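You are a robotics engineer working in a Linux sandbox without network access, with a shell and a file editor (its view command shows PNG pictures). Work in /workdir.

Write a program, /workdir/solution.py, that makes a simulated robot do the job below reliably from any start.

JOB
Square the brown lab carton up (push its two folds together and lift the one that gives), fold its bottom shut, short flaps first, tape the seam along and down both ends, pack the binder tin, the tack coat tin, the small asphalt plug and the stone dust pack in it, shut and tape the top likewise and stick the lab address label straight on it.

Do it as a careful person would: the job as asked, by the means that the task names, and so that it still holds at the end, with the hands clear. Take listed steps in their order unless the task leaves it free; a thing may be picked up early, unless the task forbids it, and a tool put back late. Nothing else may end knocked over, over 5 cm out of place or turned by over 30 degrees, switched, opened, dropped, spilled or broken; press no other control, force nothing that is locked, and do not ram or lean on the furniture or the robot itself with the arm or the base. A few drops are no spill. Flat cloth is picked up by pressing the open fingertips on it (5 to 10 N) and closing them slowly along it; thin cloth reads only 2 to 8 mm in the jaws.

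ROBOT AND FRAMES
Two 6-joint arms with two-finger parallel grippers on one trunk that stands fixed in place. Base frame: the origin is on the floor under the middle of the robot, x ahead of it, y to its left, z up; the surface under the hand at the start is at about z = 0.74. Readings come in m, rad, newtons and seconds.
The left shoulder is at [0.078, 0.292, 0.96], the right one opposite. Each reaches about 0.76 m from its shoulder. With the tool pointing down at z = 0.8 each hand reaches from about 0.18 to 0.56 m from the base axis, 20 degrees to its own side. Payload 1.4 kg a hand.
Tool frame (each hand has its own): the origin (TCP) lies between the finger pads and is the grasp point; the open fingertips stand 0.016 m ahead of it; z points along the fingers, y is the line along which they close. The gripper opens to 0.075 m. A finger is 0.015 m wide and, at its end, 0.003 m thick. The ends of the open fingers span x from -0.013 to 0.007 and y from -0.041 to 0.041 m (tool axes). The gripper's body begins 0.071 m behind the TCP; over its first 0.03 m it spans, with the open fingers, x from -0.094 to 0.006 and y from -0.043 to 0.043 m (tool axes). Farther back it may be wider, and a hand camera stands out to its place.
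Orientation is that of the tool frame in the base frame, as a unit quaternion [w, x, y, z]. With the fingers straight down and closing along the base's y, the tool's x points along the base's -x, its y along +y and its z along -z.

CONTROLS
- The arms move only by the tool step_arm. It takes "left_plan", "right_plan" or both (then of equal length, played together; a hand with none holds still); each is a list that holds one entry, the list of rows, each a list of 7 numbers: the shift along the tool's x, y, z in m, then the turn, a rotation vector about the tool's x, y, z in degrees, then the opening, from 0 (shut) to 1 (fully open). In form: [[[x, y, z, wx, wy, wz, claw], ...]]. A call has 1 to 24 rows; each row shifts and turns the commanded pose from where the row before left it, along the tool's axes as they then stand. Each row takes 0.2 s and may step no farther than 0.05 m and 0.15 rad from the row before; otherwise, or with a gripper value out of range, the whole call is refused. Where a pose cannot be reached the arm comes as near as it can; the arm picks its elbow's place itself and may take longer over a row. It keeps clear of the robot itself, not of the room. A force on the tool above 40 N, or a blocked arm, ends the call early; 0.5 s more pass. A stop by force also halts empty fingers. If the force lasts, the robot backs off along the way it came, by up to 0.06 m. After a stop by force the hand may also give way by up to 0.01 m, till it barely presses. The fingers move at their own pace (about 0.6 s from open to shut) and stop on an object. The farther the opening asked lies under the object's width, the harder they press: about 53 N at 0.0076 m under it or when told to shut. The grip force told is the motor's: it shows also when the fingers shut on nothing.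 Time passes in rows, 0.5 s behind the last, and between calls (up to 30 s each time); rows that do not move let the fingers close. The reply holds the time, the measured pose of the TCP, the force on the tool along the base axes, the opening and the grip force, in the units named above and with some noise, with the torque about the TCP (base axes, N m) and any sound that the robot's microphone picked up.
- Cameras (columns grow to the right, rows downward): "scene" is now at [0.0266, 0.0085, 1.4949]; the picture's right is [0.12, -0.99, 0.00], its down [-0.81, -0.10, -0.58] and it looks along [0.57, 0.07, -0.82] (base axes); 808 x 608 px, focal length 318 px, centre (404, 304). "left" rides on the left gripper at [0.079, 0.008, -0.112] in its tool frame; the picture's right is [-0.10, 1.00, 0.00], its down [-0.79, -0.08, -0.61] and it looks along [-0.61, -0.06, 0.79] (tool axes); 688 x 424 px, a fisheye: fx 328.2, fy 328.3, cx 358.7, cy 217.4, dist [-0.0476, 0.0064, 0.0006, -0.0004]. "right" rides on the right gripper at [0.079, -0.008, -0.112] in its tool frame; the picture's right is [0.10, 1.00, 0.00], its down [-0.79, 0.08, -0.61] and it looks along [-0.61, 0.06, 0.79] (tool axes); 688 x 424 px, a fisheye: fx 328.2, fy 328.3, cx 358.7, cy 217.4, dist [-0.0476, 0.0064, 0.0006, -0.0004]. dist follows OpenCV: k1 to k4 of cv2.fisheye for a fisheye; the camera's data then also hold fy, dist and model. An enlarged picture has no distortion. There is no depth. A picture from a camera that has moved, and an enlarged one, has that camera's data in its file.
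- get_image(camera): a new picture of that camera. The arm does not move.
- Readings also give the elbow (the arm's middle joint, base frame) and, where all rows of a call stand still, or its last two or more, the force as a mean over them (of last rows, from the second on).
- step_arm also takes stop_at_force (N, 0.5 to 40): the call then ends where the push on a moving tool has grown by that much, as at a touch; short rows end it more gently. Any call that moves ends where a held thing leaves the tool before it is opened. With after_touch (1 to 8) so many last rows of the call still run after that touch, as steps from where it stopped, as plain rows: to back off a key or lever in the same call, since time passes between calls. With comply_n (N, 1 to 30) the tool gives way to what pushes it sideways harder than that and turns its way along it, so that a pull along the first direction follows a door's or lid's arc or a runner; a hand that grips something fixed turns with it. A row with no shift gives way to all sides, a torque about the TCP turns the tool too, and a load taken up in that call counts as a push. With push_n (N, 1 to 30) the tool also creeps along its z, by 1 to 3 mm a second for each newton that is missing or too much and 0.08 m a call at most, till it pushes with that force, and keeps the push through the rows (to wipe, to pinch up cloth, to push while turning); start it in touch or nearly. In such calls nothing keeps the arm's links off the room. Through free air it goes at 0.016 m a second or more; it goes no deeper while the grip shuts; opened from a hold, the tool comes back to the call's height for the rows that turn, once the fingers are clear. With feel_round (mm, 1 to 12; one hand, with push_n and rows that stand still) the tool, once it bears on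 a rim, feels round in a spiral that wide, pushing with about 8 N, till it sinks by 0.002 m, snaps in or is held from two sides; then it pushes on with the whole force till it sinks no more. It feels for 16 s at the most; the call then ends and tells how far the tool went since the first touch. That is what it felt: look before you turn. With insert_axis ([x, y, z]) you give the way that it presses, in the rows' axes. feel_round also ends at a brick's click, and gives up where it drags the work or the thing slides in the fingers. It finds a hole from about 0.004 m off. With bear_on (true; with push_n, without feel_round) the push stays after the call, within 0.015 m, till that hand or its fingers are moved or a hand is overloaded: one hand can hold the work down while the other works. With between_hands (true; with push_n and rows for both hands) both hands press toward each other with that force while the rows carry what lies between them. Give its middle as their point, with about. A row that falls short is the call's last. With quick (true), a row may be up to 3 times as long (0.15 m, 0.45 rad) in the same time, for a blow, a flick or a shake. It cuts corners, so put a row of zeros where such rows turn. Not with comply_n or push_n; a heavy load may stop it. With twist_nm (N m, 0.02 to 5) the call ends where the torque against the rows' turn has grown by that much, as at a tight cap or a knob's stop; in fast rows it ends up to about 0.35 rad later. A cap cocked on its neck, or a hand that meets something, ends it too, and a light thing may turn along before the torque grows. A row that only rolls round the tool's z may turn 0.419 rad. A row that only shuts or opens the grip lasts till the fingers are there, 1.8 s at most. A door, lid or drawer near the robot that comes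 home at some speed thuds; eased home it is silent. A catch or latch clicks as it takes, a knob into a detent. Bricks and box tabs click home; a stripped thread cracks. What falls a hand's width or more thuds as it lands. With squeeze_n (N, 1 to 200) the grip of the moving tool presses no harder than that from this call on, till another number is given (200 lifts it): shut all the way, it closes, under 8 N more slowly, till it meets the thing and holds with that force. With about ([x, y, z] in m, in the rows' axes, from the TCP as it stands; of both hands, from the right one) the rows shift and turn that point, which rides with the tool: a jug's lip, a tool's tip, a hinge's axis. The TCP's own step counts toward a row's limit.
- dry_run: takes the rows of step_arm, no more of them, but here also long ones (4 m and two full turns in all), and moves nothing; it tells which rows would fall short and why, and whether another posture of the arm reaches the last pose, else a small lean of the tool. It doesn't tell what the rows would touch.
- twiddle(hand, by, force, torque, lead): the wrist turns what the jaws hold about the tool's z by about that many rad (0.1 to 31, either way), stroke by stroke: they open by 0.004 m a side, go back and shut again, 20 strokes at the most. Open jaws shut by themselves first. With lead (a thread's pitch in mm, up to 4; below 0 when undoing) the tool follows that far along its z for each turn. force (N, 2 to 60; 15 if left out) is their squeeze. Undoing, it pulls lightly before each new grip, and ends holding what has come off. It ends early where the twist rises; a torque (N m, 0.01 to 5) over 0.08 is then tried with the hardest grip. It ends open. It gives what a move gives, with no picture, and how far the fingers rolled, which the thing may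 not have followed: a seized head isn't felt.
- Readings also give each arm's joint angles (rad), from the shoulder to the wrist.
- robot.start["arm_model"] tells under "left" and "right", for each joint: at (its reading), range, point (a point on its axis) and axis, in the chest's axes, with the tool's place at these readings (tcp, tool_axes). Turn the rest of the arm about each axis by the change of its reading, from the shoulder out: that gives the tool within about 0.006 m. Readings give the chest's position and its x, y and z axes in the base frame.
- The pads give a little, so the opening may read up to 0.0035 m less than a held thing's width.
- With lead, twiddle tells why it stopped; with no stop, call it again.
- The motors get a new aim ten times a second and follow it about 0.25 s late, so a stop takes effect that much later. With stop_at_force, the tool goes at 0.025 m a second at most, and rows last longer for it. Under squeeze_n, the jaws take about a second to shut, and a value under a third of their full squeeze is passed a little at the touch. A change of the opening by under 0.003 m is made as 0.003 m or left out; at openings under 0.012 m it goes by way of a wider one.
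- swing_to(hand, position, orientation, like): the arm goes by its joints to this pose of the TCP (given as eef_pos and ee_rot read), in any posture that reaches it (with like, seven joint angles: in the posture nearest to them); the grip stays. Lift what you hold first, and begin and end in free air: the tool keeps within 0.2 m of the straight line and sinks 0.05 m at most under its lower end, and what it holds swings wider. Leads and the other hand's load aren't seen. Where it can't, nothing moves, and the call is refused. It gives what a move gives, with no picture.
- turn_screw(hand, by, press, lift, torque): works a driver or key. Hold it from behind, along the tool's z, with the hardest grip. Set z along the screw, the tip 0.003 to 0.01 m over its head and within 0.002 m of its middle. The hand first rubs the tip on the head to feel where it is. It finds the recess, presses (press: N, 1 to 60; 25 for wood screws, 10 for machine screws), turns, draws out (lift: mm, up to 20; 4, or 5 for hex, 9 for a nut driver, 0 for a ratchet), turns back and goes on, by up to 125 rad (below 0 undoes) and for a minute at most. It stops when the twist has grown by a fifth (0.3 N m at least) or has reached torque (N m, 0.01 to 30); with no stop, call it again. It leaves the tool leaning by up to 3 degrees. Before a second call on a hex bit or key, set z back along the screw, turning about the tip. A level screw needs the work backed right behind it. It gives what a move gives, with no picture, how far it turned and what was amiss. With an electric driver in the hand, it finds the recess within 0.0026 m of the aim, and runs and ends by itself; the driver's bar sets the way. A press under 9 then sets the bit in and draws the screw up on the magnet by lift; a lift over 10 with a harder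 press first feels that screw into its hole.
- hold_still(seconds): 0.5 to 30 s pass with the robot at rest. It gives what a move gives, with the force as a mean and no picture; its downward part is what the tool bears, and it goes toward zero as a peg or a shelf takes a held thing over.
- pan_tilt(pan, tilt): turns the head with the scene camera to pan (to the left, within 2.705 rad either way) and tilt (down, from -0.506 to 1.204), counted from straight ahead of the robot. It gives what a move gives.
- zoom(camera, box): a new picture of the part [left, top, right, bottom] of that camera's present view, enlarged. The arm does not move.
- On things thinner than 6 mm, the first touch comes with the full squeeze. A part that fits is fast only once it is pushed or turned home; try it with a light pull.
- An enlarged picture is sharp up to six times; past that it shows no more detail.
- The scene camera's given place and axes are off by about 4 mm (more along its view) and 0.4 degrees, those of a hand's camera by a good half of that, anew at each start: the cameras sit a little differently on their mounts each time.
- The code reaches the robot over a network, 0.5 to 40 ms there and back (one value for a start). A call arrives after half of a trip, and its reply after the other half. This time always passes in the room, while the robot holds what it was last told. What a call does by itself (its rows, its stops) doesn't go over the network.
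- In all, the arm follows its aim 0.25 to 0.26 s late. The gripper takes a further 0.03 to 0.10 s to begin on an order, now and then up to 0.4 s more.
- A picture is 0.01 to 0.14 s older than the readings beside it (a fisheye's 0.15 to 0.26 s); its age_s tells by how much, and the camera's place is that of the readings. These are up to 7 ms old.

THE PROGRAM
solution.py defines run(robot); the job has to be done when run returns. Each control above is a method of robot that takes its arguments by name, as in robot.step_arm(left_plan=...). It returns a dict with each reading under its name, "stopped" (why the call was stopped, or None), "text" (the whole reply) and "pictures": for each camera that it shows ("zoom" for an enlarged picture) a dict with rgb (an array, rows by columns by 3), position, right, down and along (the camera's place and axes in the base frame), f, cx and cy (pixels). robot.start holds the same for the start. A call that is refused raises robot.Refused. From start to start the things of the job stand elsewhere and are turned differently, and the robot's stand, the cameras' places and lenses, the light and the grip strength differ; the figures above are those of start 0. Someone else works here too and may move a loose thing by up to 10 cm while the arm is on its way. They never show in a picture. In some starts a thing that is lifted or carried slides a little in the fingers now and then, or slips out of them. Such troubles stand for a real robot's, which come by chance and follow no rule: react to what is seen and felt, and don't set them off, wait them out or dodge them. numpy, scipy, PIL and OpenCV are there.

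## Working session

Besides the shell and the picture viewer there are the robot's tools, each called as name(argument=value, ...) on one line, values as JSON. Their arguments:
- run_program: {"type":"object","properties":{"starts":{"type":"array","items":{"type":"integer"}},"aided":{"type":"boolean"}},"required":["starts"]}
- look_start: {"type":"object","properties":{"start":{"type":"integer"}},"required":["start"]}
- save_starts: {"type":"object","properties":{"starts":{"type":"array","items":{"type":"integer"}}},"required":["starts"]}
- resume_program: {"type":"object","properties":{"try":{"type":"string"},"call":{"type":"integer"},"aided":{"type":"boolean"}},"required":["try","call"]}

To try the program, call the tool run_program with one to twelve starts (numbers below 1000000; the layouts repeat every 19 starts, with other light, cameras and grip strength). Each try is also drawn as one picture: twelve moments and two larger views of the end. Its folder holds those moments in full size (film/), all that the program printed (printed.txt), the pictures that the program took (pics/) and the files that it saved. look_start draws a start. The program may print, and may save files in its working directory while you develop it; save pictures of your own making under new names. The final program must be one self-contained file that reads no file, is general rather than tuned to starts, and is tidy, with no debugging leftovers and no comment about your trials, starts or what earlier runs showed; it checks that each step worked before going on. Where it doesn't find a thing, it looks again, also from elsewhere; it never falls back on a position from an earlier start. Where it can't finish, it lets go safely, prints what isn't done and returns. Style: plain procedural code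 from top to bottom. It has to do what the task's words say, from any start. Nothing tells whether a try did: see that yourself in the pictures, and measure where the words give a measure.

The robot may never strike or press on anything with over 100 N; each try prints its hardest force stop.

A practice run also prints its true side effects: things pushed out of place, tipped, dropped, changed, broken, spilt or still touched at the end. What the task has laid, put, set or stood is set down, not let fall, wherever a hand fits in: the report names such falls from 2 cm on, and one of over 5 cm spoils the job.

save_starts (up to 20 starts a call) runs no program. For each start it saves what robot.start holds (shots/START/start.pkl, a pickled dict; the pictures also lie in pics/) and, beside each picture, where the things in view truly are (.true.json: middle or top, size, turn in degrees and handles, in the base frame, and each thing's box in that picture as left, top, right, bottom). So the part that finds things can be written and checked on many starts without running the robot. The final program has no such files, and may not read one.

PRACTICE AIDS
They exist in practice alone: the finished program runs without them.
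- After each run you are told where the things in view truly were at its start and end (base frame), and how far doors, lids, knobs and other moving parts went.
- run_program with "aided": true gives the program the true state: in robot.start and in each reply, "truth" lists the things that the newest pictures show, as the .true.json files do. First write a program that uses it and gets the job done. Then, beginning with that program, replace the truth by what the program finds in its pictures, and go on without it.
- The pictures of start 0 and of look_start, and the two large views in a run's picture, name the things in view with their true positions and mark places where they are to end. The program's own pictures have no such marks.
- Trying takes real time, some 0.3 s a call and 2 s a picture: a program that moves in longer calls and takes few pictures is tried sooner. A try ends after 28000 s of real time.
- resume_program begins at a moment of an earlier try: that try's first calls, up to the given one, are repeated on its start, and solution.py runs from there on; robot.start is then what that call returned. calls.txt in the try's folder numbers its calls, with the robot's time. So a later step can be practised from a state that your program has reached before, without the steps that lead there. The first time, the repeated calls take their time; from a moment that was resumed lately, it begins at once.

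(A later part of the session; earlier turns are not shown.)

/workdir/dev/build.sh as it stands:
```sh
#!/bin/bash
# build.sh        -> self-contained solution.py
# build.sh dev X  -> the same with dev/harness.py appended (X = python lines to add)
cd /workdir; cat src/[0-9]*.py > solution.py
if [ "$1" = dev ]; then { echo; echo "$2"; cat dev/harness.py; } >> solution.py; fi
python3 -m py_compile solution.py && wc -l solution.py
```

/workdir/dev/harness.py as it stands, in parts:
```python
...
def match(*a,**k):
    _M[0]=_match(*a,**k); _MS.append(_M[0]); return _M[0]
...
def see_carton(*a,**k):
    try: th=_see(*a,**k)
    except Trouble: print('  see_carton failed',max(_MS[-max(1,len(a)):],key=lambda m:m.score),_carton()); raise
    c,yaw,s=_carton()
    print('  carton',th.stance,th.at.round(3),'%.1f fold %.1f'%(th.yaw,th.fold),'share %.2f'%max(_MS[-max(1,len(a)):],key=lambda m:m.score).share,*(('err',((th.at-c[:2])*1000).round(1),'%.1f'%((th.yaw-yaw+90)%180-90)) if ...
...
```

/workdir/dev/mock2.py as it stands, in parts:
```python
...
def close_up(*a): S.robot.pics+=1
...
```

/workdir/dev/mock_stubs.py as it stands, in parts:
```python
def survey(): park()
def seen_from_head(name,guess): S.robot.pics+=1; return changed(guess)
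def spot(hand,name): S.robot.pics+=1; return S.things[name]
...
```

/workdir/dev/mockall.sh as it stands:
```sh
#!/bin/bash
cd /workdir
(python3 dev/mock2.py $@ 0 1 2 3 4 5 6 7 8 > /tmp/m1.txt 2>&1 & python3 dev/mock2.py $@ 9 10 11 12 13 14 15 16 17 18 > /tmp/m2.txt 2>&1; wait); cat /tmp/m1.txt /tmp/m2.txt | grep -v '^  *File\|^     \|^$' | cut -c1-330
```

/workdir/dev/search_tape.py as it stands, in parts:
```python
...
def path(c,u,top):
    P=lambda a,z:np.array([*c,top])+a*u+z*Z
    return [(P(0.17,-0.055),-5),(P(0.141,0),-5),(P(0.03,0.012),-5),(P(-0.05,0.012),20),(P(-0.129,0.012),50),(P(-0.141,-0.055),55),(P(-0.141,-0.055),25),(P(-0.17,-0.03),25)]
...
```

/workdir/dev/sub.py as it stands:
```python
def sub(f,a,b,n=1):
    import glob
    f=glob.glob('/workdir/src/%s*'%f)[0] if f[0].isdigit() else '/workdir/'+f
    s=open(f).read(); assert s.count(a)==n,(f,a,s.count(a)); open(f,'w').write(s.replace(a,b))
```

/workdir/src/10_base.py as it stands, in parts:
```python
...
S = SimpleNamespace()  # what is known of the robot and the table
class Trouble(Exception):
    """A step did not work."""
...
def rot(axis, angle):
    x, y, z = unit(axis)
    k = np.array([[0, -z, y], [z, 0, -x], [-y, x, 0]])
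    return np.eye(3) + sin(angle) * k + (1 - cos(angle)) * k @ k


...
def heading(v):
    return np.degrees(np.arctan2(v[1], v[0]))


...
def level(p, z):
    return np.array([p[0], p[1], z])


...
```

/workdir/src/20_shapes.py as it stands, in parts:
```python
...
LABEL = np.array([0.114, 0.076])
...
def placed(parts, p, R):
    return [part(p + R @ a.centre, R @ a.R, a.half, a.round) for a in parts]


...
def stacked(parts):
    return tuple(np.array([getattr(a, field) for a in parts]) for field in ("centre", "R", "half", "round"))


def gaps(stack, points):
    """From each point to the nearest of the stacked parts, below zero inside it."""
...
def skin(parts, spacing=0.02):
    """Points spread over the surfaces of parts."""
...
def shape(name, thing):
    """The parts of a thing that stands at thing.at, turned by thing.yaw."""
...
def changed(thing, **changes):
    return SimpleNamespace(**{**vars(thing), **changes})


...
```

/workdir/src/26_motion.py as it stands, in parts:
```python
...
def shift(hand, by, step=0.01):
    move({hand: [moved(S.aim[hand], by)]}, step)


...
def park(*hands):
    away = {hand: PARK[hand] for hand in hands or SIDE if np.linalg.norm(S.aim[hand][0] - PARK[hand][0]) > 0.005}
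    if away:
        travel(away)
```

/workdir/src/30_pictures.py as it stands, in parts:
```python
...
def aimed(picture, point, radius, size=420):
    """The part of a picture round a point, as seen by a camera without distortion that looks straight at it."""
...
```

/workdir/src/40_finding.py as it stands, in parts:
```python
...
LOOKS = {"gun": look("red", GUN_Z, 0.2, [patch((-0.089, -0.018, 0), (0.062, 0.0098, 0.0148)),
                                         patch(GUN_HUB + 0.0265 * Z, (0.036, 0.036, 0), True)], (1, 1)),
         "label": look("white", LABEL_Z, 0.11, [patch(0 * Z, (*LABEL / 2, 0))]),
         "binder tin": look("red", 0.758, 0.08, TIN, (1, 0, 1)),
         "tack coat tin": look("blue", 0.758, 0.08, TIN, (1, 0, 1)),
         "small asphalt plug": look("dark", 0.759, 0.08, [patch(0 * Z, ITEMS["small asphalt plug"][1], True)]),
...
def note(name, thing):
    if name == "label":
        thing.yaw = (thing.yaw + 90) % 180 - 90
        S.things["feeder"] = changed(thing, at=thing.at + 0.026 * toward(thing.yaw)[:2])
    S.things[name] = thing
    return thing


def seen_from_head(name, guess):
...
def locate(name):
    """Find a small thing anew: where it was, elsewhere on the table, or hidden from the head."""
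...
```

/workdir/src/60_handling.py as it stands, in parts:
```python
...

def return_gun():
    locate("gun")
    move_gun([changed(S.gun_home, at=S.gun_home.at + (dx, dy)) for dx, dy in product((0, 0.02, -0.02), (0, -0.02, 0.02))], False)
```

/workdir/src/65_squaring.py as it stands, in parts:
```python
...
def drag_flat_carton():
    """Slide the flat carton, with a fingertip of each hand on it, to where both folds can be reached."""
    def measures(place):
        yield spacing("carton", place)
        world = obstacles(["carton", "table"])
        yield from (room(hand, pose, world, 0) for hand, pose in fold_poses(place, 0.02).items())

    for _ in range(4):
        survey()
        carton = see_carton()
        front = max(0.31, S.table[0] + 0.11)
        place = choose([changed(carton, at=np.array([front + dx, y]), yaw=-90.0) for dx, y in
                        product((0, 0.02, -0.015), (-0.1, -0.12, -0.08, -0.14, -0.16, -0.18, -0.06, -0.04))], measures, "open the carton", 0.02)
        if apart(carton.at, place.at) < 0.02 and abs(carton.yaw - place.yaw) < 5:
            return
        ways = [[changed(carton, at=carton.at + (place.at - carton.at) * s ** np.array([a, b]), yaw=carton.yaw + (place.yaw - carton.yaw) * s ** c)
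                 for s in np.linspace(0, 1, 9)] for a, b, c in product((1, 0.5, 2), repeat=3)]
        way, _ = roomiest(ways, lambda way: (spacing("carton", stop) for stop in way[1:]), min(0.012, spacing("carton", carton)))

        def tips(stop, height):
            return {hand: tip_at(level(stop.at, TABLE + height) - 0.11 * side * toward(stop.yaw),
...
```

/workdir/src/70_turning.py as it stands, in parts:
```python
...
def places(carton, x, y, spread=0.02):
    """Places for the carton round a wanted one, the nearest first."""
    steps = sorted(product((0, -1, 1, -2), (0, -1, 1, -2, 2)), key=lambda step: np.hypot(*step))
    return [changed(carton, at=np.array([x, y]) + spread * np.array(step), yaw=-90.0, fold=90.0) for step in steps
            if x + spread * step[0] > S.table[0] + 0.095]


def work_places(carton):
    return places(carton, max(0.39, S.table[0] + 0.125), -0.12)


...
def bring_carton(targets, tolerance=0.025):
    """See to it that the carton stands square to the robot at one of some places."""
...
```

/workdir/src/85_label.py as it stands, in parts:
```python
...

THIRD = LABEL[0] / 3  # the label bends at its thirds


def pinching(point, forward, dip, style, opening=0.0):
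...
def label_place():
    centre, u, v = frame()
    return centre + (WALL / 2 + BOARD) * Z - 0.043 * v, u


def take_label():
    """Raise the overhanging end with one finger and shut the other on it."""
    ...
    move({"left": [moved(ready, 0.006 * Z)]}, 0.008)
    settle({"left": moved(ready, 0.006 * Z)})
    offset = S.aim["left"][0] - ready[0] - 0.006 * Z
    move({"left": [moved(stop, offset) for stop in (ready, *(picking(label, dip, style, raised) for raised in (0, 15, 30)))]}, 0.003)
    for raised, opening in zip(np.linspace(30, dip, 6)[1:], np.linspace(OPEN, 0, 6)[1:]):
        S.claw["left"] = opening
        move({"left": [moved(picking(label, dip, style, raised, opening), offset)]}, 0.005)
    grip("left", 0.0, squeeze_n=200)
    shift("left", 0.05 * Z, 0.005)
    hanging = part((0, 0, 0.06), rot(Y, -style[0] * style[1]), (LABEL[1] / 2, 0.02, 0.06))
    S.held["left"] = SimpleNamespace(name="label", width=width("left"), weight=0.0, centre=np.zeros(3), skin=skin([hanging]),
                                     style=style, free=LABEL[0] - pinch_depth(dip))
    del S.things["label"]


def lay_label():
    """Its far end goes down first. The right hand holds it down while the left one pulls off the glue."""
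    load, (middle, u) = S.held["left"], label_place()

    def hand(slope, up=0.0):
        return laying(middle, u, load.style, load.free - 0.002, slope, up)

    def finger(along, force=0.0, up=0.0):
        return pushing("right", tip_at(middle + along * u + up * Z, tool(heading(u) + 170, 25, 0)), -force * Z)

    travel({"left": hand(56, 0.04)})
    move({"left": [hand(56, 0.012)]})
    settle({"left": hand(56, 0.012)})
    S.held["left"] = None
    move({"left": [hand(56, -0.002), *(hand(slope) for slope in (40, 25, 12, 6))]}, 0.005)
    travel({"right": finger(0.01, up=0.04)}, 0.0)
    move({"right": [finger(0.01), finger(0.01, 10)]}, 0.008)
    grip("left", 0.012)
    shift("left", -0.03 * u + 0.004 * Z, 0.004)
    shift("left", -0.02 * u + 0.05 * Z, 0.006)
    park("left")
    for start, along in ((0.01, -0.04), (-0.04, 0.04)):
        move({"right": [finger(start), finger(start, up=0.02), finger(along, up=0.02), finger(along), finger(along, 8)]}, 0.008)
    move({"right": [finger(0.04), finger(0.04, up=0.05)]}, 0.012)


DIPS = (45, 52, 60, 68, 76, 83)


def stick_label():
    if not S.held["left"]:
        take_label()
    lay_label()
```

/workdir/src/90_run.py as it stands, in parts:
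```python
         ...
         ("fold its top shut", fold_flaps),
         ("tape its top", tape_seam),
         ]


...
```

View /tmp/lay.png

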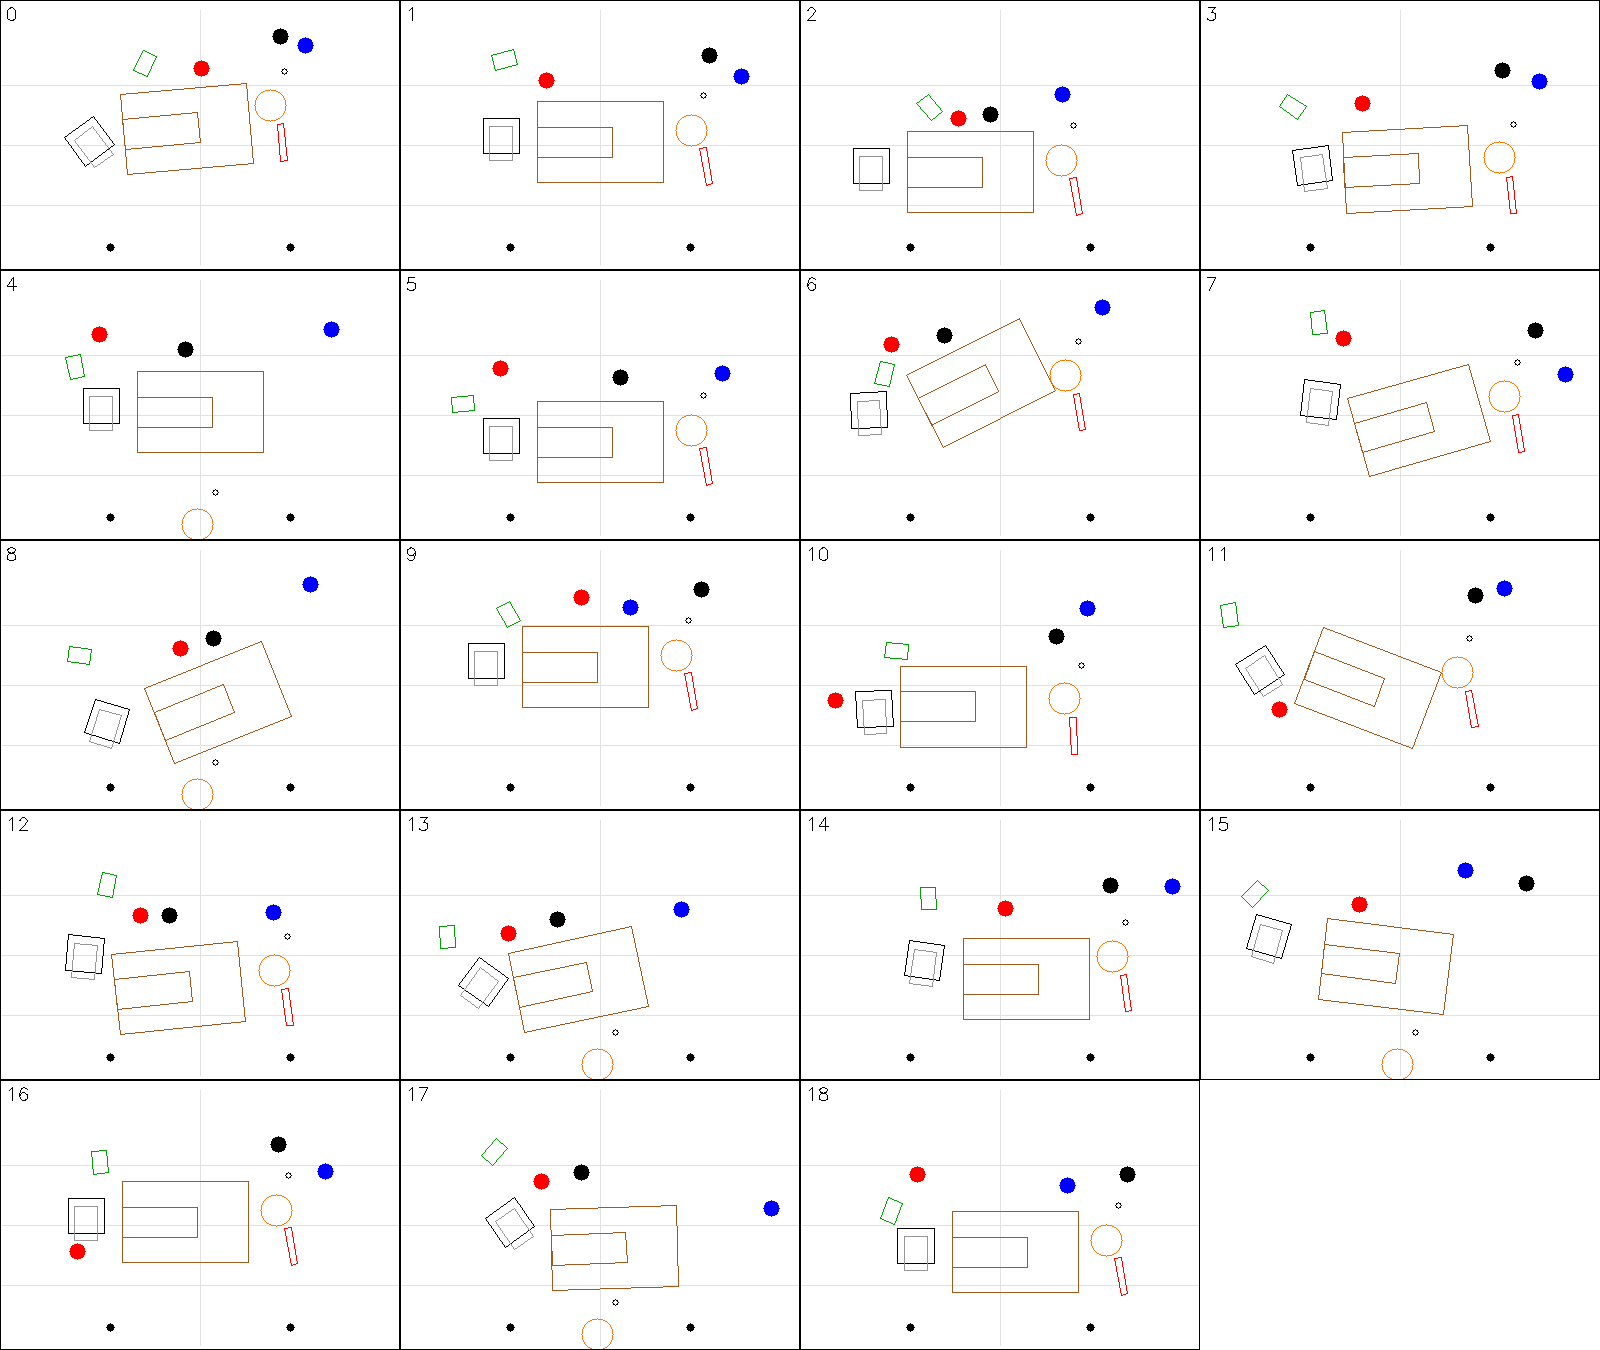

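```bash
cd /workdir; cat > /tmp/p.py <<'EOF'
import sys; sys.path.insert(0,'dev')
from sub import sub
sub('85','''THIRD = LABEL[0] / 3  # the label bends at its thirds
''','''THIRD = LABEL[0] / 3  # the label bends at its thirds
DIPS = (60, 68, 76, 83)
''')
sub('85','''DIPS = (45, 52, 60, 68, 76, 83)


''','')
sub('85','''    shift("left", 0.05 * Z, 0.005)
    hanging''','''    shift("left", 0.08 * Z, 0.005)
    hanging''')
sub('85','''    del S.things["label"]
''','''    del S.things["label"]
    park()
    if seen_from_head("label", label):
        S.held["left"] = None
        note("label", label)
        raise Trouble("the label stayed on its feeder")
''')
sub('85','''    load, (middle, u) = S.held["left"], label_place()

    def hand''','''    see_carton()
    load, (middle, u) = S.held["left"], label_place()

    def hand''')
sub('85','''def stick_label():
    if not S.held["left"]:
        take_label()
    lay_label()
''','''def stick_label():
    if "label" in S.things:
        take_label()
    if S.held["left"]:
        lay_label()
    park()
    see_carton()
    middle, u = label_place()
    fit = match(aimed(close_up(middle, 0.11), middle, 0.11, 300), "white",
                lambda n: placed(LOOKS["label"].parts, level(n, middle[2]), rot(Z, n[2])), [*middle[:2], heading(u)], [0.01, 0.01, 4])
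    if fit.share < 0.65 or abs(fit.numbers[2] - heading(u)) > 10:
        raise Trouble("the label does not lie straight on the carton")
''')
sub('60','''def return_gun():
    locate("gun")
''','''def return_gun():
    """The carton makes way first."""
    home = stacked(shape("gun", S.gun_home))
    bring_carton(lambda carton: [place for y in (-0.04, 0.02) for place in places(carton, work_places(carton)[0].at[0], y)
                                 if gaps(home, skin(shape("carton", place))).min() > 0.05], 0.03)
    locate("gun")
''')
sub('90','''         ("tape its top", tape_seam),
         ]''','''         ("tape its top", tape_seam),
         ("stick the label on it", stick_label),
         ("put the tape gun back", return_gun)]''')
EOF
python3 /tmp/p.py; sed -n 1,60p dev/mock2.py
```

```text
"""kinematic mock of the real program: python3 dev/mock2.py 0 1 2 ... ; perception is replaced by the truth"""
import sys,glob,pickle,time,traceback,collections,numpy as np
sys.path.insert(0,'/workdir/dev')
from layouts import truth
np.set_printoptions(precision=3,suppress=True,linewidth=200)
for f in sorted(glob.glob('/workdir/src/[0-9]*.py')): exec(compile(open(f).read(),f,'exec'))
NAMES={'gun':'red tape gun','label':'lab address label'}
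class Mock:
    class Refused(Exception): pass
    def __init__(s,n):
        s.start=pickle.load(open(f'/workdir/shots/{n}/start.pkl','rb')); s.T=truth(n)
        f=f'/workdir/runs/070_start{n}/b.pkl'
        if n in(4,8,13,17): s.T.update({t['name']:t for t in pickle.load(open(f,'rb'))['truth']})
        if n==15: s.T['red tape gun']=dict(centre=[0.37,-0.275,0.769],yaw=10)
        s.r={k:v for k,v in s.start.items() if k not in('pictures','truth')}; s.P={h:read_pose(s.r,h) for h in SIDE}; s.low={}; s.calls=0; s.pics=0
    def reply(s,dt=0.0,**k):
        s.r['time']+=dt; s.calls+=1
        for h in SIDE: s.r[h+'_eef_pos']=list(s.P[h][0]); s.r[h+'_ee_rot']=list(np.roll(Rotation.from_matrix(s.P[h][1]).as_quat(),1))
        return {**s.r,'text':'','stopped':None,**k}
    def mark(s,what,value):
        names=[f.name for f in traceback.extract_stack() if '/src/' in f.filename and f.name not in('run','attempt','play','ask','move','shift','travel','<listcomp>','park','settle','grip')]
        key=('/'.join(names[-2:]),what)
        s.low[key]=min(s.low.get(key,1),value)
    def step_arm(s,**kw):
        pl={h:kw[h+'_plan'][0] for h in SIDE if h+'_plan' in kw}; n=len(next(iter(pl.values())))
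        assert all(len(r)==n for r in pl.values()) and 1<=n<=24
        for i in range(n):
            for h,rows in pl.items():
                r=np.array(rows[i]); assert np.linalg.norm(r[:3])<=0.05 and np.linalg.norm(np.radians(r[3:6]))<=0.15 and 0<=r[6]<=1
                p,R=s.P[h]; s.P[h]=(p+R@r[:3],R@turned(np.radians(r[3:6]))); s.r[h+'_grip_width']=max(0.075*r[6],s.between(h))
                if CHECK and (i%2 or i==n-1):
                    s.mark(h+' limit',0.4*freedom(h,s.P[h])+0.004); pts,rad,_=arm_cloud(h,s.P[h],s.r[h+'_grip_width']+0.008*(s.between(h)>0))
                    s.mark(h+' body',(gaps(stacked(BODY),pts)-rad).min())
                    for name,th in S.things.items():
                        if name!='carton' and name not in [l.name for l in S.held.values() if l]: s.mark(h+' '+name,(gaps(stacked(shape(name,th)),pts)-rad).min())
            if CHECK and (i%2 or i==n-1): s.mark('arms',between_arms(s.P,False))
        return s.reply(0.2*n+0.5,stopped='touch' if 'stop_at_force' in kw else None)
    def between(s,h): return 0.0
    def hold_still(s,seconds): return s.reply(seconds)
    def pan_tilt(s,pan,tilt): return s.reply(1)
    def swing_to(s,hand,position,orientation,like):
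        s.P[hand]=(np.array(position),Rotation.from_quat(np.roll(orientation,-1)).as_matrix()); return s.reply(1)
def photo(camera): S.robot.pics+=1
def close_up(*a): S.robot.pics+=1
def corrected(p,e): return p
def solve_errors(ref,pics): return S.error,S.things['poster'],['left','right']*10
def look_round():
    park(); T=S.robot.T; t=T['brown lab carton inside']; a=t['yaw']; at=(np.array(t['top'])+0.0445*toward(a+90)+0.085*toward(a))[:2]
    front,mid=TABLES[S.robot.n]; S.table=np.array([front,front+0.7,mid-0.7,mid+0.7]); S.overview=None
    S.things={'poster':SimpleNamespace(at=np.array([front+0.46,mid]),yaw=0.0,lean=30.0),'carton':SimpleNamespace(at=at,yaw=a,stance='lying',fold=2.0,upper=(0,0,0,0),lower=(0,0,0,0))}
    for n in('gun','label',*ITEMS):
        t=T[NAMES.get(n,n)]; note(n,SimpleNamespace(at=np.array(t['centre'][:2]),yaw=t['yaw']+90*(n=='label')))
TABLES=pickle.load(open('/workdir/dev/tables.pkl','rb'))
exec(open('/workdir/dev/mock_stubs.py').read())
CHECK='-q' not in sys.argv
if __name__=='__main__':
  for n in [int(a) for a in sys.argv[1:] if a.isdigit()] or range(19):
    M=Mock(n); M.n=n; t0=time.process_time()
    try: run(M)
    except Exception: print(''.join(traceback.format_exc().splitlines(True)[-7:]))
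```

```bash
cd /workdir; python3 - <<'EOF'
p='dev/mock_stubs.py'; s=open(p).read()
s=s.replace("def seen_from_head(name,guess): S.robot.pics+=1; return changed(guess)","def seen_from_head(name,guess): S.robot.pics+=1; return changed(guess) if name in S.things else None\ndef aimed(*a): return None\ndef match(v,c,pf,start,*a): return SimpleNamespace(share=1,numbers=start)")
open(p,'w').write(s)
EOF
time dev/mockall.sh
```

```text
== 0: t=1143 calls=477 pics=102 cpu=17.9 take_gun/take right gun -0; move_item/drag_item right small asphalt plug -6; take_item/take right binder tin 1; take_item/take right tack coat tin 1; take_item/take right stone dust pack -0; take_item/take left stone dust pack 2; stick_label/take_label left label -0; stick_label/lay_label
   choose put the stone dust pack down 6 
== 1: t=1105 calls=458 pics=101 cpu=17.9 take_gun/take right gun -0; take_item/take left stone dust pack -4; take_item/take right tack coat tin 1; take_item/take right stone dust pack -1; take_item/take right binder tin 0; move_item/drag_item left stone dust pack -8; stick_label/take_label left label 1
== 2: t=1094 calls=451 pics=98 cpu=20.7 take_gun/take right gun 1; take_item/take left stone dust pack 0; take_item/take right tack coat tin 0; take_item/take right stone dust pack -0; take_item/take right small asphalt plug 0; take_item/take right binder tin 0; stick_label/take_label left label 0
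== 3: t=1092 calls=453 pics=99 cpu=19.0 take_gun/take right gun 0; take_item/take left stone dust pack 1; take_item/take right tack coat tin 1; take_item/take right stone dust pack -0; take_item/take right binder tin 0; stick_label/take_label left label 1
== 4: t=1102 calls=456 pics=99 cpu=22.7 take_gun/take right gun -0; take_item/take right small asphalt plug 0; take_item/take right stone dust pack -0; take_item/take right binder tin 0; stick_label/take_label left label 1
== 5: t=1068 calls=440 pics=96 cpu=16.9 take_gun/take right gun 0; take_item/take right binder tin 0; take_item/take right tack coat tin 1; take_item/take right small asphalt plug 2; take_item/take right stone dust pack 0; take_item/take left stone dust pack 0; stick_label/take_label left label 0
== 6: t=1107 calls=457 pics=99 cpu=21.9 take_gun/take right gun -0; take_item/take left stone dust pack 2; take_item/take right small asphalt plug 0; take_item/take right stone dust pack -1; take_item/take right binder tin 0; stick_label/take_label left label 1
== 7: t=1124 calls=466 pics=100 cpu=24.9 take_gun/take right gun -0; bring_carton/carry_carton left feeder 1; take_item/take left binder tin 1; take_item/take left stone dust pack 3; take_item/take right tack coat tin 0; take_item/take right small asphalt plug 1; take_item/take right stone dust pack -1; take_item/take right bind
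== 8: t=1111 calls=465 pics=99 cpu=18.9 take_gun/take right gun 0; take_item/take left stone dust pack 0; take_item/take right tack coat tin 1; take_item/take right small asphalt plug 1; take_item/take right stone dust pack 0; take_item/take right binder tin 0; stick_label/take_label left feeder 3; stick_label/take_label left la
== 9: t=1093 calls=454 pics=99 cpu=16.8 take_gun/take right gun -0; take_item/take left stone dust pack 1; take_item/take right tack coat tin 1; take_item/take right stone dust pack -1; take_item/take right binder tin 0; stick_label/take_label left label -0
== 10: t=1094 calls=450 pics=98 cpu=16.2 take_gun/take right gun 1; take_item/take right binder tin 0; take_item/take right tack coat tin 1; take_item/take right small asphalt plug 1; take_item/take right stone dust pack -1; take_item/take left binder tin 2; take_item/take left stone dust pack -0; stick_label/take_label left lab
== 11: t=1087 calls=450 pics=99 cpu=13.1 take_gun/take right gun 0; take_item/take left stone dust pack -1; take_item/take right stone dust pack -1; take_item/take right binder tin 0; stick_label/take_label left label -0
== 12: t=1110 calls=460 pics=100 cpu=19.8 take_gun/take right gun -0; take_item/take right binder tin 0; take_item/take right tack coat tin 1; take_item/take right small asphalt plug 0; take_item/take right stone dust pack -0; take_item/take left stone dust pack -0; move_item/drag_item left stone dust pack -12; stick_label/take_
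== 13: t=1095 calls=454 pics=98 cpu=17.5 take_gun/take right gun 1; take_item/take right binder tin 0; take_item/take right tack coat tin 1; take_item/take right small asphalt plug 0; take_item/take right stone dust pack -0; take_item/take left stone dust pack 2; stick_label/take_label left label 0
   choose carry the carton 6 
   choose carry the carton 5 
== 14: t=1115 calls=462 pics=99 cpu=20.4 take_gun/take right gun 0; take_item/take right binder tin 0; take_item/take right tack coat tin 0; take_item/take right stone dust pack -0; stick_label/take_label left label 1
== 15: t=1112 calls=461 pics=101 cpu=20.5 take_gun/take right gun 0; take_item/take left stone dust pack -1; take_item/take right tack coat tin 1; take_item/take right stone dust pack -0; take_item/take right binder tin 0; move_item/drag_item left feeder -11; move_item/drag_item left stone dust pack -8; stick_label/take_label le
== 16: t=1095 calls=455 pics=99 cpu=17.4 take_gun/take right gun -0; take_item/take left binder tin 2; take_item/take right stone dust pack -0; take_item/take right binder tin 0; stick_label/take_label left label 1
   choose carry the carton 6 
== 17: t=1082 calls=442 pics=97 cpu=20.6 take_gun/take right gun -0; bring_carton/carry_carton left feeder -0; take_item/take left stone dust pack -1; take_item/take right tack coat tin 2; take_item/take right small asphalt plug 0; take_item/take right stone dust pack -0; take_item/take right binder tin 0; stick_label/take_label
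== 18: t=1102 calls=454 pics=98 cpu=21.7 take_gun/take right gun 0; take_item/take right binder tin 0; take_item/take right tack coat tin 2; take_item/take right stone dust pack -0; take_item/take left stone dust pack 2; stick_label/take_label left label 0
real	3m10.365s
user	6m3.739s
sys	0m2.717s
```

```bash
cd /workdir; dev/build.sh dev "TRACE=('tape_seam',)"
```

```text
2190 solution.py
```

run_program(starts=[96,100,104,109], aided=true)

```text
start 96: the program ran to its end; ended at 969 s after 471 calls; force stops 0; side effects: none; picture: runs/083_start96/film.png
truly, at the start (base frame, m): binder tin middle [0.616, 0.18, 0.758], turned -126.0 degrees; brown lab carton inside top [0.365, 0.085, 0.828], turned -90.0 degrees; tack coat tin middle [0.627, -0.47, 0.758], turned 18.0 degrees; small asphalt plug middle [0.698, -0.364, 0.759], turned 2.0 degrees; stone dust pack middle [0.683, 0.318, 0.757], turned -74.0 degrees; lab address label middle [0.405, 0.33, 0.815], turned -90.0 degrees; brown lab carton left bottom flap middle [0.32, 0.125, 0.749], turned to 0.0 degrees (shut 90.0, open 0.0); brown lab carton front bottom flap middle [0.316, 0.085, 0.742], turned to 0.0 degrees (shut 90.0, open 0.0); brown lab carton left wall middle [0.41, 0.125, 0.749], turned to 2.0 degrees (shut 90.0, open 0.0); brown lab carton left top flap middle [0.5, 0.125, 0.749], turned to 0.0 degrees (shut 90.0, open 0.0); label feeder middle [0.431, 0.33, 0.777], turned -90.0 degrees; brown lab carton front top flap middle [0.504, 0.085, 0.742], turned to 0.0 degrees (shut 90.0, open 0.0); brown lab carton back bottom flap middle [0.316, -0.085, 0.752], turned to 0.0 degrees (shut 90.0, open 0.0); red tape gun middle [0.416, -0.321, 0.769], turned 10.0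 degrees; brown lab carton back wall middle [0.41, -0.085, 0.752], turned to 178.0 degrees (shut 90.0, open 0.0); brown lab carton right bottom flap middle [0.32, -0.125, 0.745], turned to -0.0 degrees (shut 90.0, open 0.0)
truly, at the end (base frame, m): brown lab carton middle [0.298, -0.125, 0.876], turned -90.0 degrees; binder tin middle [0.616, 0.18, 0.758], turned -126.0 degrees; brown lab carton inside top [0.385, -0.125, 0.921], turned -90.0 degrees; tack coat tin middle [0.627, -0.47, 0.758], turned 18.0 degrees; small asphalt plug middle [0.698, -0.364, 0.759], turned 2.0 degrees; stone dust pack middle [0.683, 0.318, 0.757], turned -74.0 degrees; lab address label middle [0.405, 0.33, 0.815], turned -90.0 degrees; red tape gun middle [0.335, -0.627, 0.769], turned 43.0 degrees; brown lab carton right wall middle [0.385, -0.252, 0.876], turned to 89.5 degrees (shut 90.0, open 0.0); brown lab carton right bottom flap middle [0.385, -0.209, 0.923], turned to 89.7 degrees (shut 90.0, open 0.0); label feeder middle [0.431, 0.33, 0.777], turned -90.0 degrees; brown lab carton right top flap middle [0.384, -0.251, 0.787], turned to 1.5 degrees (shut 90.0, open 0.0); brown lab carton front bottom flap middle [0.341, -0.125, 0.927], turned to 89.6 degrees (shut 90.0, open 0.0)
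truly, parts that move: brown lab carton left bottom flap turns from 90 (shut) to 0 (open) degrees: 0 at the start, 0 to 153.6 on the way, 89.7 at the end; brown lab carton front bottom flap turns from 90 (shut) to 0 (open) degrees: 0 at the start, 0 to 90.4 on the way, 89.6 at the end; brown lab carton left wall turns from 90 (shut) to 0 (open) degrees: 2 at the start, 2 to 135 on the way, 89.5 at the end; brown lab carton left top flap turns from 90 (shut) to 0 (open) degrees: 0 at the start, 0 to 4.6 on the way, 1.4 at the end; brown lab carton front top flap turns from 90 (shut) to 0 (open) degrees: 0 at the start, -0.9 to 1.5 on the way, 1 at the end; brown lab carton back bottom flap turns from 90 (shut) to 0 (open) degrees: 0 at the start, 0 to 90.3 on the way, 89 at the end; brown lab carton back wall turns from 90 (shut) to 0 (open) degrees: 178 at the start, 45 to 178 on the way, 90.5 at the end; brown lab carton right bottom flap turns from 90 (shut) to 0 (open) degrees: -0 at the start, -0 to 142.9 on the way, 89.7 at the end
FAILED turn it over

start 100: the program ran to its end; ended at 618 s after 396 calls; force stops 0; side effects: none; picture: runs/083_start100/film.png
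truly, at the start (base frame, m): brown lab carton middle [0.31, 0.085, 0.742], turned -90.0 degrees; binder tin middle [0.556, 0.331, 0.758], turned -143.0 degrees; brown lab carton inside top [0.265, 0.085, 0.828], turned -90.0 degrees; tack coat tin middle [0.539, -0.409, 0.758], turned -17.0 degrees; small asphalt plug middle [0.524, -0.067, 0.759], turned -109.0 degrees; stone dust pack middle [0.437, 0.457, 0.757], turned 95.0 degrees; lab address label middle [0.305, 0.33, 0.815], turned -90.0 degrees; red tape gun middle [0.316, -0.321, 0.769], turned 10.0 degrees; label feeder middle [0.331, 0.33, 0.777], turned -90.0 degrees; brown lab carton right wall middle [0.31, -0.125, 0.745], turned to 2.0 degrees (shut 90.0, open 0.0); brown lab carton right bottom flap middle [0.22, -0.125, 0.745], turned to -0.0 degrees (shut 90.0, open 0.0); brown lab carton right top flap middle [0.4, -0.125, 0.745], turned to -0.0 degrees (shut 90.0, open 0.0); brown lab carton back wall middle [0.31, -0.085, 0.752], turned to 178.0 degrees (shut 90.0, open 0.0); brown lab carton back bottom flap middle [0.216, -0.085, 0.752], turned to 0.0 degrees (shut 90.0, open 0.0); brown lab carton back top flap middle [0.404, -0.085, 0.752], turned to 0.0 degrees (shut 90.0, open 0.0)
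truly, at the end (base frame, m): brown lab carton middle [0.313, -0.16, 0.876], turned -87.0 degrees; binder tin middle [0.556, 0.331, 0.758], turned -143.0 degrees; brown lab carton inside top [0.4, -0.155, 0.921], turned -87.0 degrees; tack coat tin middle [0.539, -0.409, 0.758], turned -17.0 degrees; small asphalt plug middle [0.5, -0.486, 0.759], turned -159.0 degrees; stone dust pack middle [0.437, 0.457, 0.757], turned 95.0 degrees; lab address label middle [0.305, 0.33, 0.815], turned -90.0 degrees; red tape gun middle [0.194, -0.629, 0.769], turned 27.0 degrees; brown lab carton right wall middle [0.407, -0.285, 0.876], turned to 87.7 degrees (shut 90.0, open 0.0); label feeder middle [0.331, 0.33, 0.777], turned -90.0 degrees; brown lab carton right bottom flap middle [0.406, -0.242, 0.924], turned to 88.7 degrees (shut 90.0, open 0.0); brown lab carton front bottom flap middle [0.348, -0.158, 0.954], turned to 52.1 degrees (shut 90.0, open 0.0); brown lab carton right top flap middle [0.407, -0.285, 0.787], turned to 0.0 degrees (shut 90.0, open 0.0)
truly, parts that move: brown lab carton right wall turns from 90 (shut) to 0 (open) degrees: 2 at the start, 2 to 135 on the way, 87.7 at the end; brown lab carton right bottom flap turns from 90 (shut) to 0 (open) degrees: -0 at the start, -0 to 143.2 on the way, 88.7 at the end; brown lab carton right top flap turns from 90 (shut) to 0 (open) degrees: -0 at the start, -0 to -0 on the way, 0 at the end; brown lab carton back wall turns from 90 (shut) to 0 (open) degrees: 178 at the start, 45 to 178 on the way, 92.3 at the end; brown lab carton back bottom flap turns from 90 (shut) to 0 (open) degrees: 0 at the start, -0.2 to 68.4 on the way, 43.8 at the end; brown lab carton back top flap turns from 90 (shut) to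 0 (open) degrees: 0 at the start, -1.1 to 2.2 on the way, -0.4 at the end; brown lab carton front top flap turns from 90 (shut) to 0 (open) degrees: 0 at the start, -0.9 to 1.2 on the way, 0.9 at the end; brown lab carton left top flap turns from 90 (shut) to 0 (open) degrees: 0 at the start, 0 to 2 on the way, 1.1 at the end
FAILED tape its bottom

start 104: the program ran to its end; ended at 671 s after 435 calls; force stops 0; side effects: none; picture: runs/083_start104/film.png
truly, at the start (base frame, m): binder tin middle [0.692, 0.063, 0.758], turned -178.0 degrees; brown lab carton inside top [0.415, 0.135, 0.828], turned -90.0 degrees; tack coat tin middle [0.658, -0.103, 0.758], turned 163.0 degrees; small asphalt plug middle [0.718, -0.337, 0.759], turned -10.0 degrees; stone dust pack middle [0.635, 0.306, 0.757], turned -151.0 degrees; lab address label middle [0.455, 0.38, 0.815], turned -90.0 degrees; brown lab carton left bottom flap middle [0.37, 0.175, 0.749], turned to 0.0 degrees (shut 90.0, open 0.0); brown lab carton front bottom flap middle [0.366, 0.135, 0.742], turned to 0.0 degrees (shut 90.0, open 0.0); brown lab carton left wall middle [0.46, 0.175, 0.749], turned to 2.0 degrees (shut 90.0, open 0.0); label feeder middle [0.481, 0.38, 0.777], turned -90.0 degrees; brown lab carton left top flap middle [0.55, 0.175, 0.749], turned to 0.0 degrees (shut 90.0, open 0.0); brown lab carton front top flap middle [0.554, 0.135, 0.742], turned to 0.0 degrees (shut 90.0, open 0.0); brown lab carton back bottom flap middle [0.366, -0.035, 0.752], turned to 0.0 degrees (shut 90.0, open 0.0); brown lab carton back wall middle [0.46, -0.035, 0.752], turned to 178.0 degrees (shut 90.0, open 0.0); red tape gun middle [0.466, -0.271, 0.769], turned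 10.0 degrees; brown lab carton right bottom flap middle [0.37, -0.075, 0.745], turned to -0.0 degrees (shut 90.0, open 0.0)
truly, at the end (base frame, m): brown lab carton middle [0.317, -0.169, 0.876], turned -90.0 degrees; binder tin middle [0.692, 0.063, 0.758], turned -178.0 degrees; brown lab carton inside top [0.404, -0.169, 0.921], turned -90.0 degrees; tack coat tin middle [0.658, -0.103, 0.758], turned 163.0 degrees; small asphalt plug middle [0.718, -0.337, 0.759], turned -10.0 degrees; stone dust pack middle [0.635, 0.306, 0.757], turned -151.0 degrees; lab address label middle [0.455, 0.38, 0.815], turned -90.0 degrees; brown lab carton right wall middle [0.404, -0.296, 0.876], turned to 90.0 degrees (shut 90.0, open 0.0); red tape gun middle [0.388, -0.583, 0.769], turned 35.0 degrees; brown lab carton right bottom flap middle [0.403, -0.252, 0.922], turned to 91.7 degrees (shut 90.0, open 0.0); brown lab carton right top flap middle [0.403, -0.296, 0.787], turned to 0.0 degrees (shut 90.0, open 0.0); brown lab carton front bottom flap middle [0.36, -0.169, 0.927], turned to 90.4 degrees (shut 90.0, open 0.0); label feeder middle [0.481, 0.38, 0.777], turned -90.0 degrees
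truly, parts that move: brown lab carton left bottom flap turns from 90 (shut) to 0 (open) degrees: 0 at the start, 0 to 157.6 on the way, 95.2 at the end; brown lab carton front bottom flap turns from 90 (shut) to 0 (open) degrees: 0 at the start, 0 to 90.4 on the way, 90.4 at the end; brown lab carton left wall turns from 90 (shut) to 0 (open) degrees: 2 at the start, 2 to 135 on the way, 90 at the end; brown lab carton left top flap turns from 90 (shut) to 0 (open) degrees: 0 at the start, 0 to 2.1 on the way, 1 at the end; brown lab carton front top flap turns from 90 (shut) to 0 (open) degrees: 0 at the start, -2.1 to 0.9 on the way, 0.8 at the end; brown lab carton back bottom flap turns from 90 (shut) to 0 (open) degrees: 0 at the start, 0 to 90.4 on the way, 90.3 at the end; brown lab carton back wall turns from 90 (shut) to 0 (open) degrees: 178 at the start, 45 to 178 on the way, 90 at the end; brown lab carton right bottom flap turns from 90 (shut) to 0 (open) degrees: -0 at the start, -0 to 144.7 on the way, 91.7 at the end
FAILED tape its bottom

start 109: the program ran to its end; ended at 1017 s after 492 calls; force stops 0; side effects: none; picture: runs/083_start109/film.png
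truly, at the start (base frame, m): binder tin middle [0.556, -0.017, 0.758], turned -48.0 degrees; brown lab carton inside top [0.274, -0.002, 0.828], turned -90.0 degrees; tack coat tin middle [0.63, -0.575, 0.758], turned 38.0 degrees; small asphalt plug middle [0.633, -0.367, 0.759], turned -10.0 degrees; stone dust pack middle [0.588, 0.238, 0.757], turned 1.0 degrees; lab address label middle [0.357, 0.256, 0.815], turned -98.0 degrees; brown lab carton left wall middle [0.319, 0.038, 0.749], turned to 2.0 degrees (shut 90.0, open 0.0); brown lab carton left top flap middle [0.409, 0.037, 0.749], turned to 0.0 degrees (shut 90.0, open 0.0); brown lab carton left bottom flap middle [0.229, 0.038, 0.749], turned to 0.0 degrees (shut 90.0, open 0.0); label feeder middle [0.382, 0.252, 0.777], turned -98.0 degrees; brown lab carton front top flap middle [0.413, -0.003, 0.742], turned to 0.0 degrees (shut 90.0, open 0.0); brown lab carton front bottom flap middle [0.225, -0.002, 0.742], turned to 0.0 degrees (shut 90.0, open 0.0); red tape gun middle [0.361, -0.389, 0.769], turned 8.0 degrees; brown lab carton back wall middle [0.317, -0.172, 0.752], turned to 178.0 degrees (shut 90.0, open 0.0); brown lab carton back top flap middle [0.411, -0.173, 0.752], turned to 0.0 degrees (shut 90.0, open 0.0); brown lab carton back bottom flap middle [0.224, -0.172, 0.752], turned to 0.0 degrees (shut 90.0, open 0.0)
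truly, at the end (base frame, m): brown lab carton middle [0.283, -0.104, 0.876], turned -100.0 degrees; binder tin middle [0.558, -0.432, 0.758], turned -93.0 degrees; brown lab carton inside top [0.368, -0.12, 0.921], turned -100.0 degrees; tack coat tin middle [0.63, -0.575, 0.758], turned 38.0 degrees; small asphalt plug middle [0.633, -0.367, 0.759], turned -10.0 degrees; stone dust pack middle [0.588, 0.238, 0.757], turned 1.0 degrees; lab address label middle [0.357, 0.256, 0.815], turned -98.0 degrees; red tape gun middle [0.265, -0.626, 0.769], turned 35.0 degrees; brown lab carton right wall middle [0.345, -0.246, 0.876], turned to 88.9 degrees (shut 90.0, open 0.0); brown lab carton right bottom flap middle [0.353, -0.204, 0.923], turned to 89.7 degrees (shut 90.0, open 0.0); brown lab carton right top flap middle [0.345, -0.245, 0.787], turned to 1.4 degrees (shut 90.0, open 0.0); label feeder middle [0.382, 0.252, 0.777], turned -98.0 degrees; brown lab carton front bottom flap middle [0.325, -0.112, 0.927], turned to 89.6 degrees (shut 90.0, open 0.0)
truly, parts that move: brown lab carton left wall turns from 90 (shut) to 0 (open) degrees: 2 at the start, 2 to 130.2 on the way, 88.9 at the end; brown lab carton left top flap turns from 90 (shut) to 0 (open) degrees: 0 at the start, 0 to 4.4 on the way, 1.5 at the end; brown lab carton left bottom flap turns from 90 (shut) to 0 (open) degrees: 0 at the start, 0 to 153.3 on the way, 89.7 at the end; brown lab carton front top flap turns from 90 (shut) to 0 (open) degrees: 0 at the start, -1.1 to 1.8 on the way, 0.7 at the end; brown lab carton front bottom flap turns from 90 (shut) to 0 (open) degrees: 0 at the start, 0 to 90.4 on the way, 89.6 at the end; brown lab carton back wall turns from 90 (shut) to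 0 (open) degrees: 178 at the start, 49.8 to 178 on the way, 91.1 at the end; brown lab carton back top flap turns from 90 (shut) to 0 (open) degrees: 0 at the start, -1.7 to 2.2 on the way, 0.7 at the end; brown lab carton back bottom flap turns from 90 (shut) to 0 (open) degrees: 0 at the start, 0 to 90.4 on the way, 88.5 at the end
FAILED turn it over
```

```bash
cd /workdir; ls runs | tail -5; cat dev/log.py
```

```text
082_start29
083_start100
083_start104
083_start109
083_start96
import sys,re
f=sys.argv[1]; a=int(sys.argv[2]) if len(sys.argv)>2 else 0; b=int(sys.argv[3]) if len(sys.argv)>3 else 10**9; skip=sys.argv[4] if len(sys.argv)>4 else 'zzzz'
for l in open('/workdir/runs/%s/log.txt'%f):
    m=re.match(r'(\d+) ',l)
    if m and not a<=int(m.group(1))<=b or re.search(skip,l): continue
    l=re.sub(r'\[ +','[',re.sub(r' +',' ',l.rstrip())); l=re.sub(r'(?<![\d])0\.(\d)',r'.\1',l); l=re.sub(r'\.(?=[ \]])','',l); l=l.replace(' ]',']').replace(' w .000','').replace(' tip ',' ')
    print(l[:250])
```

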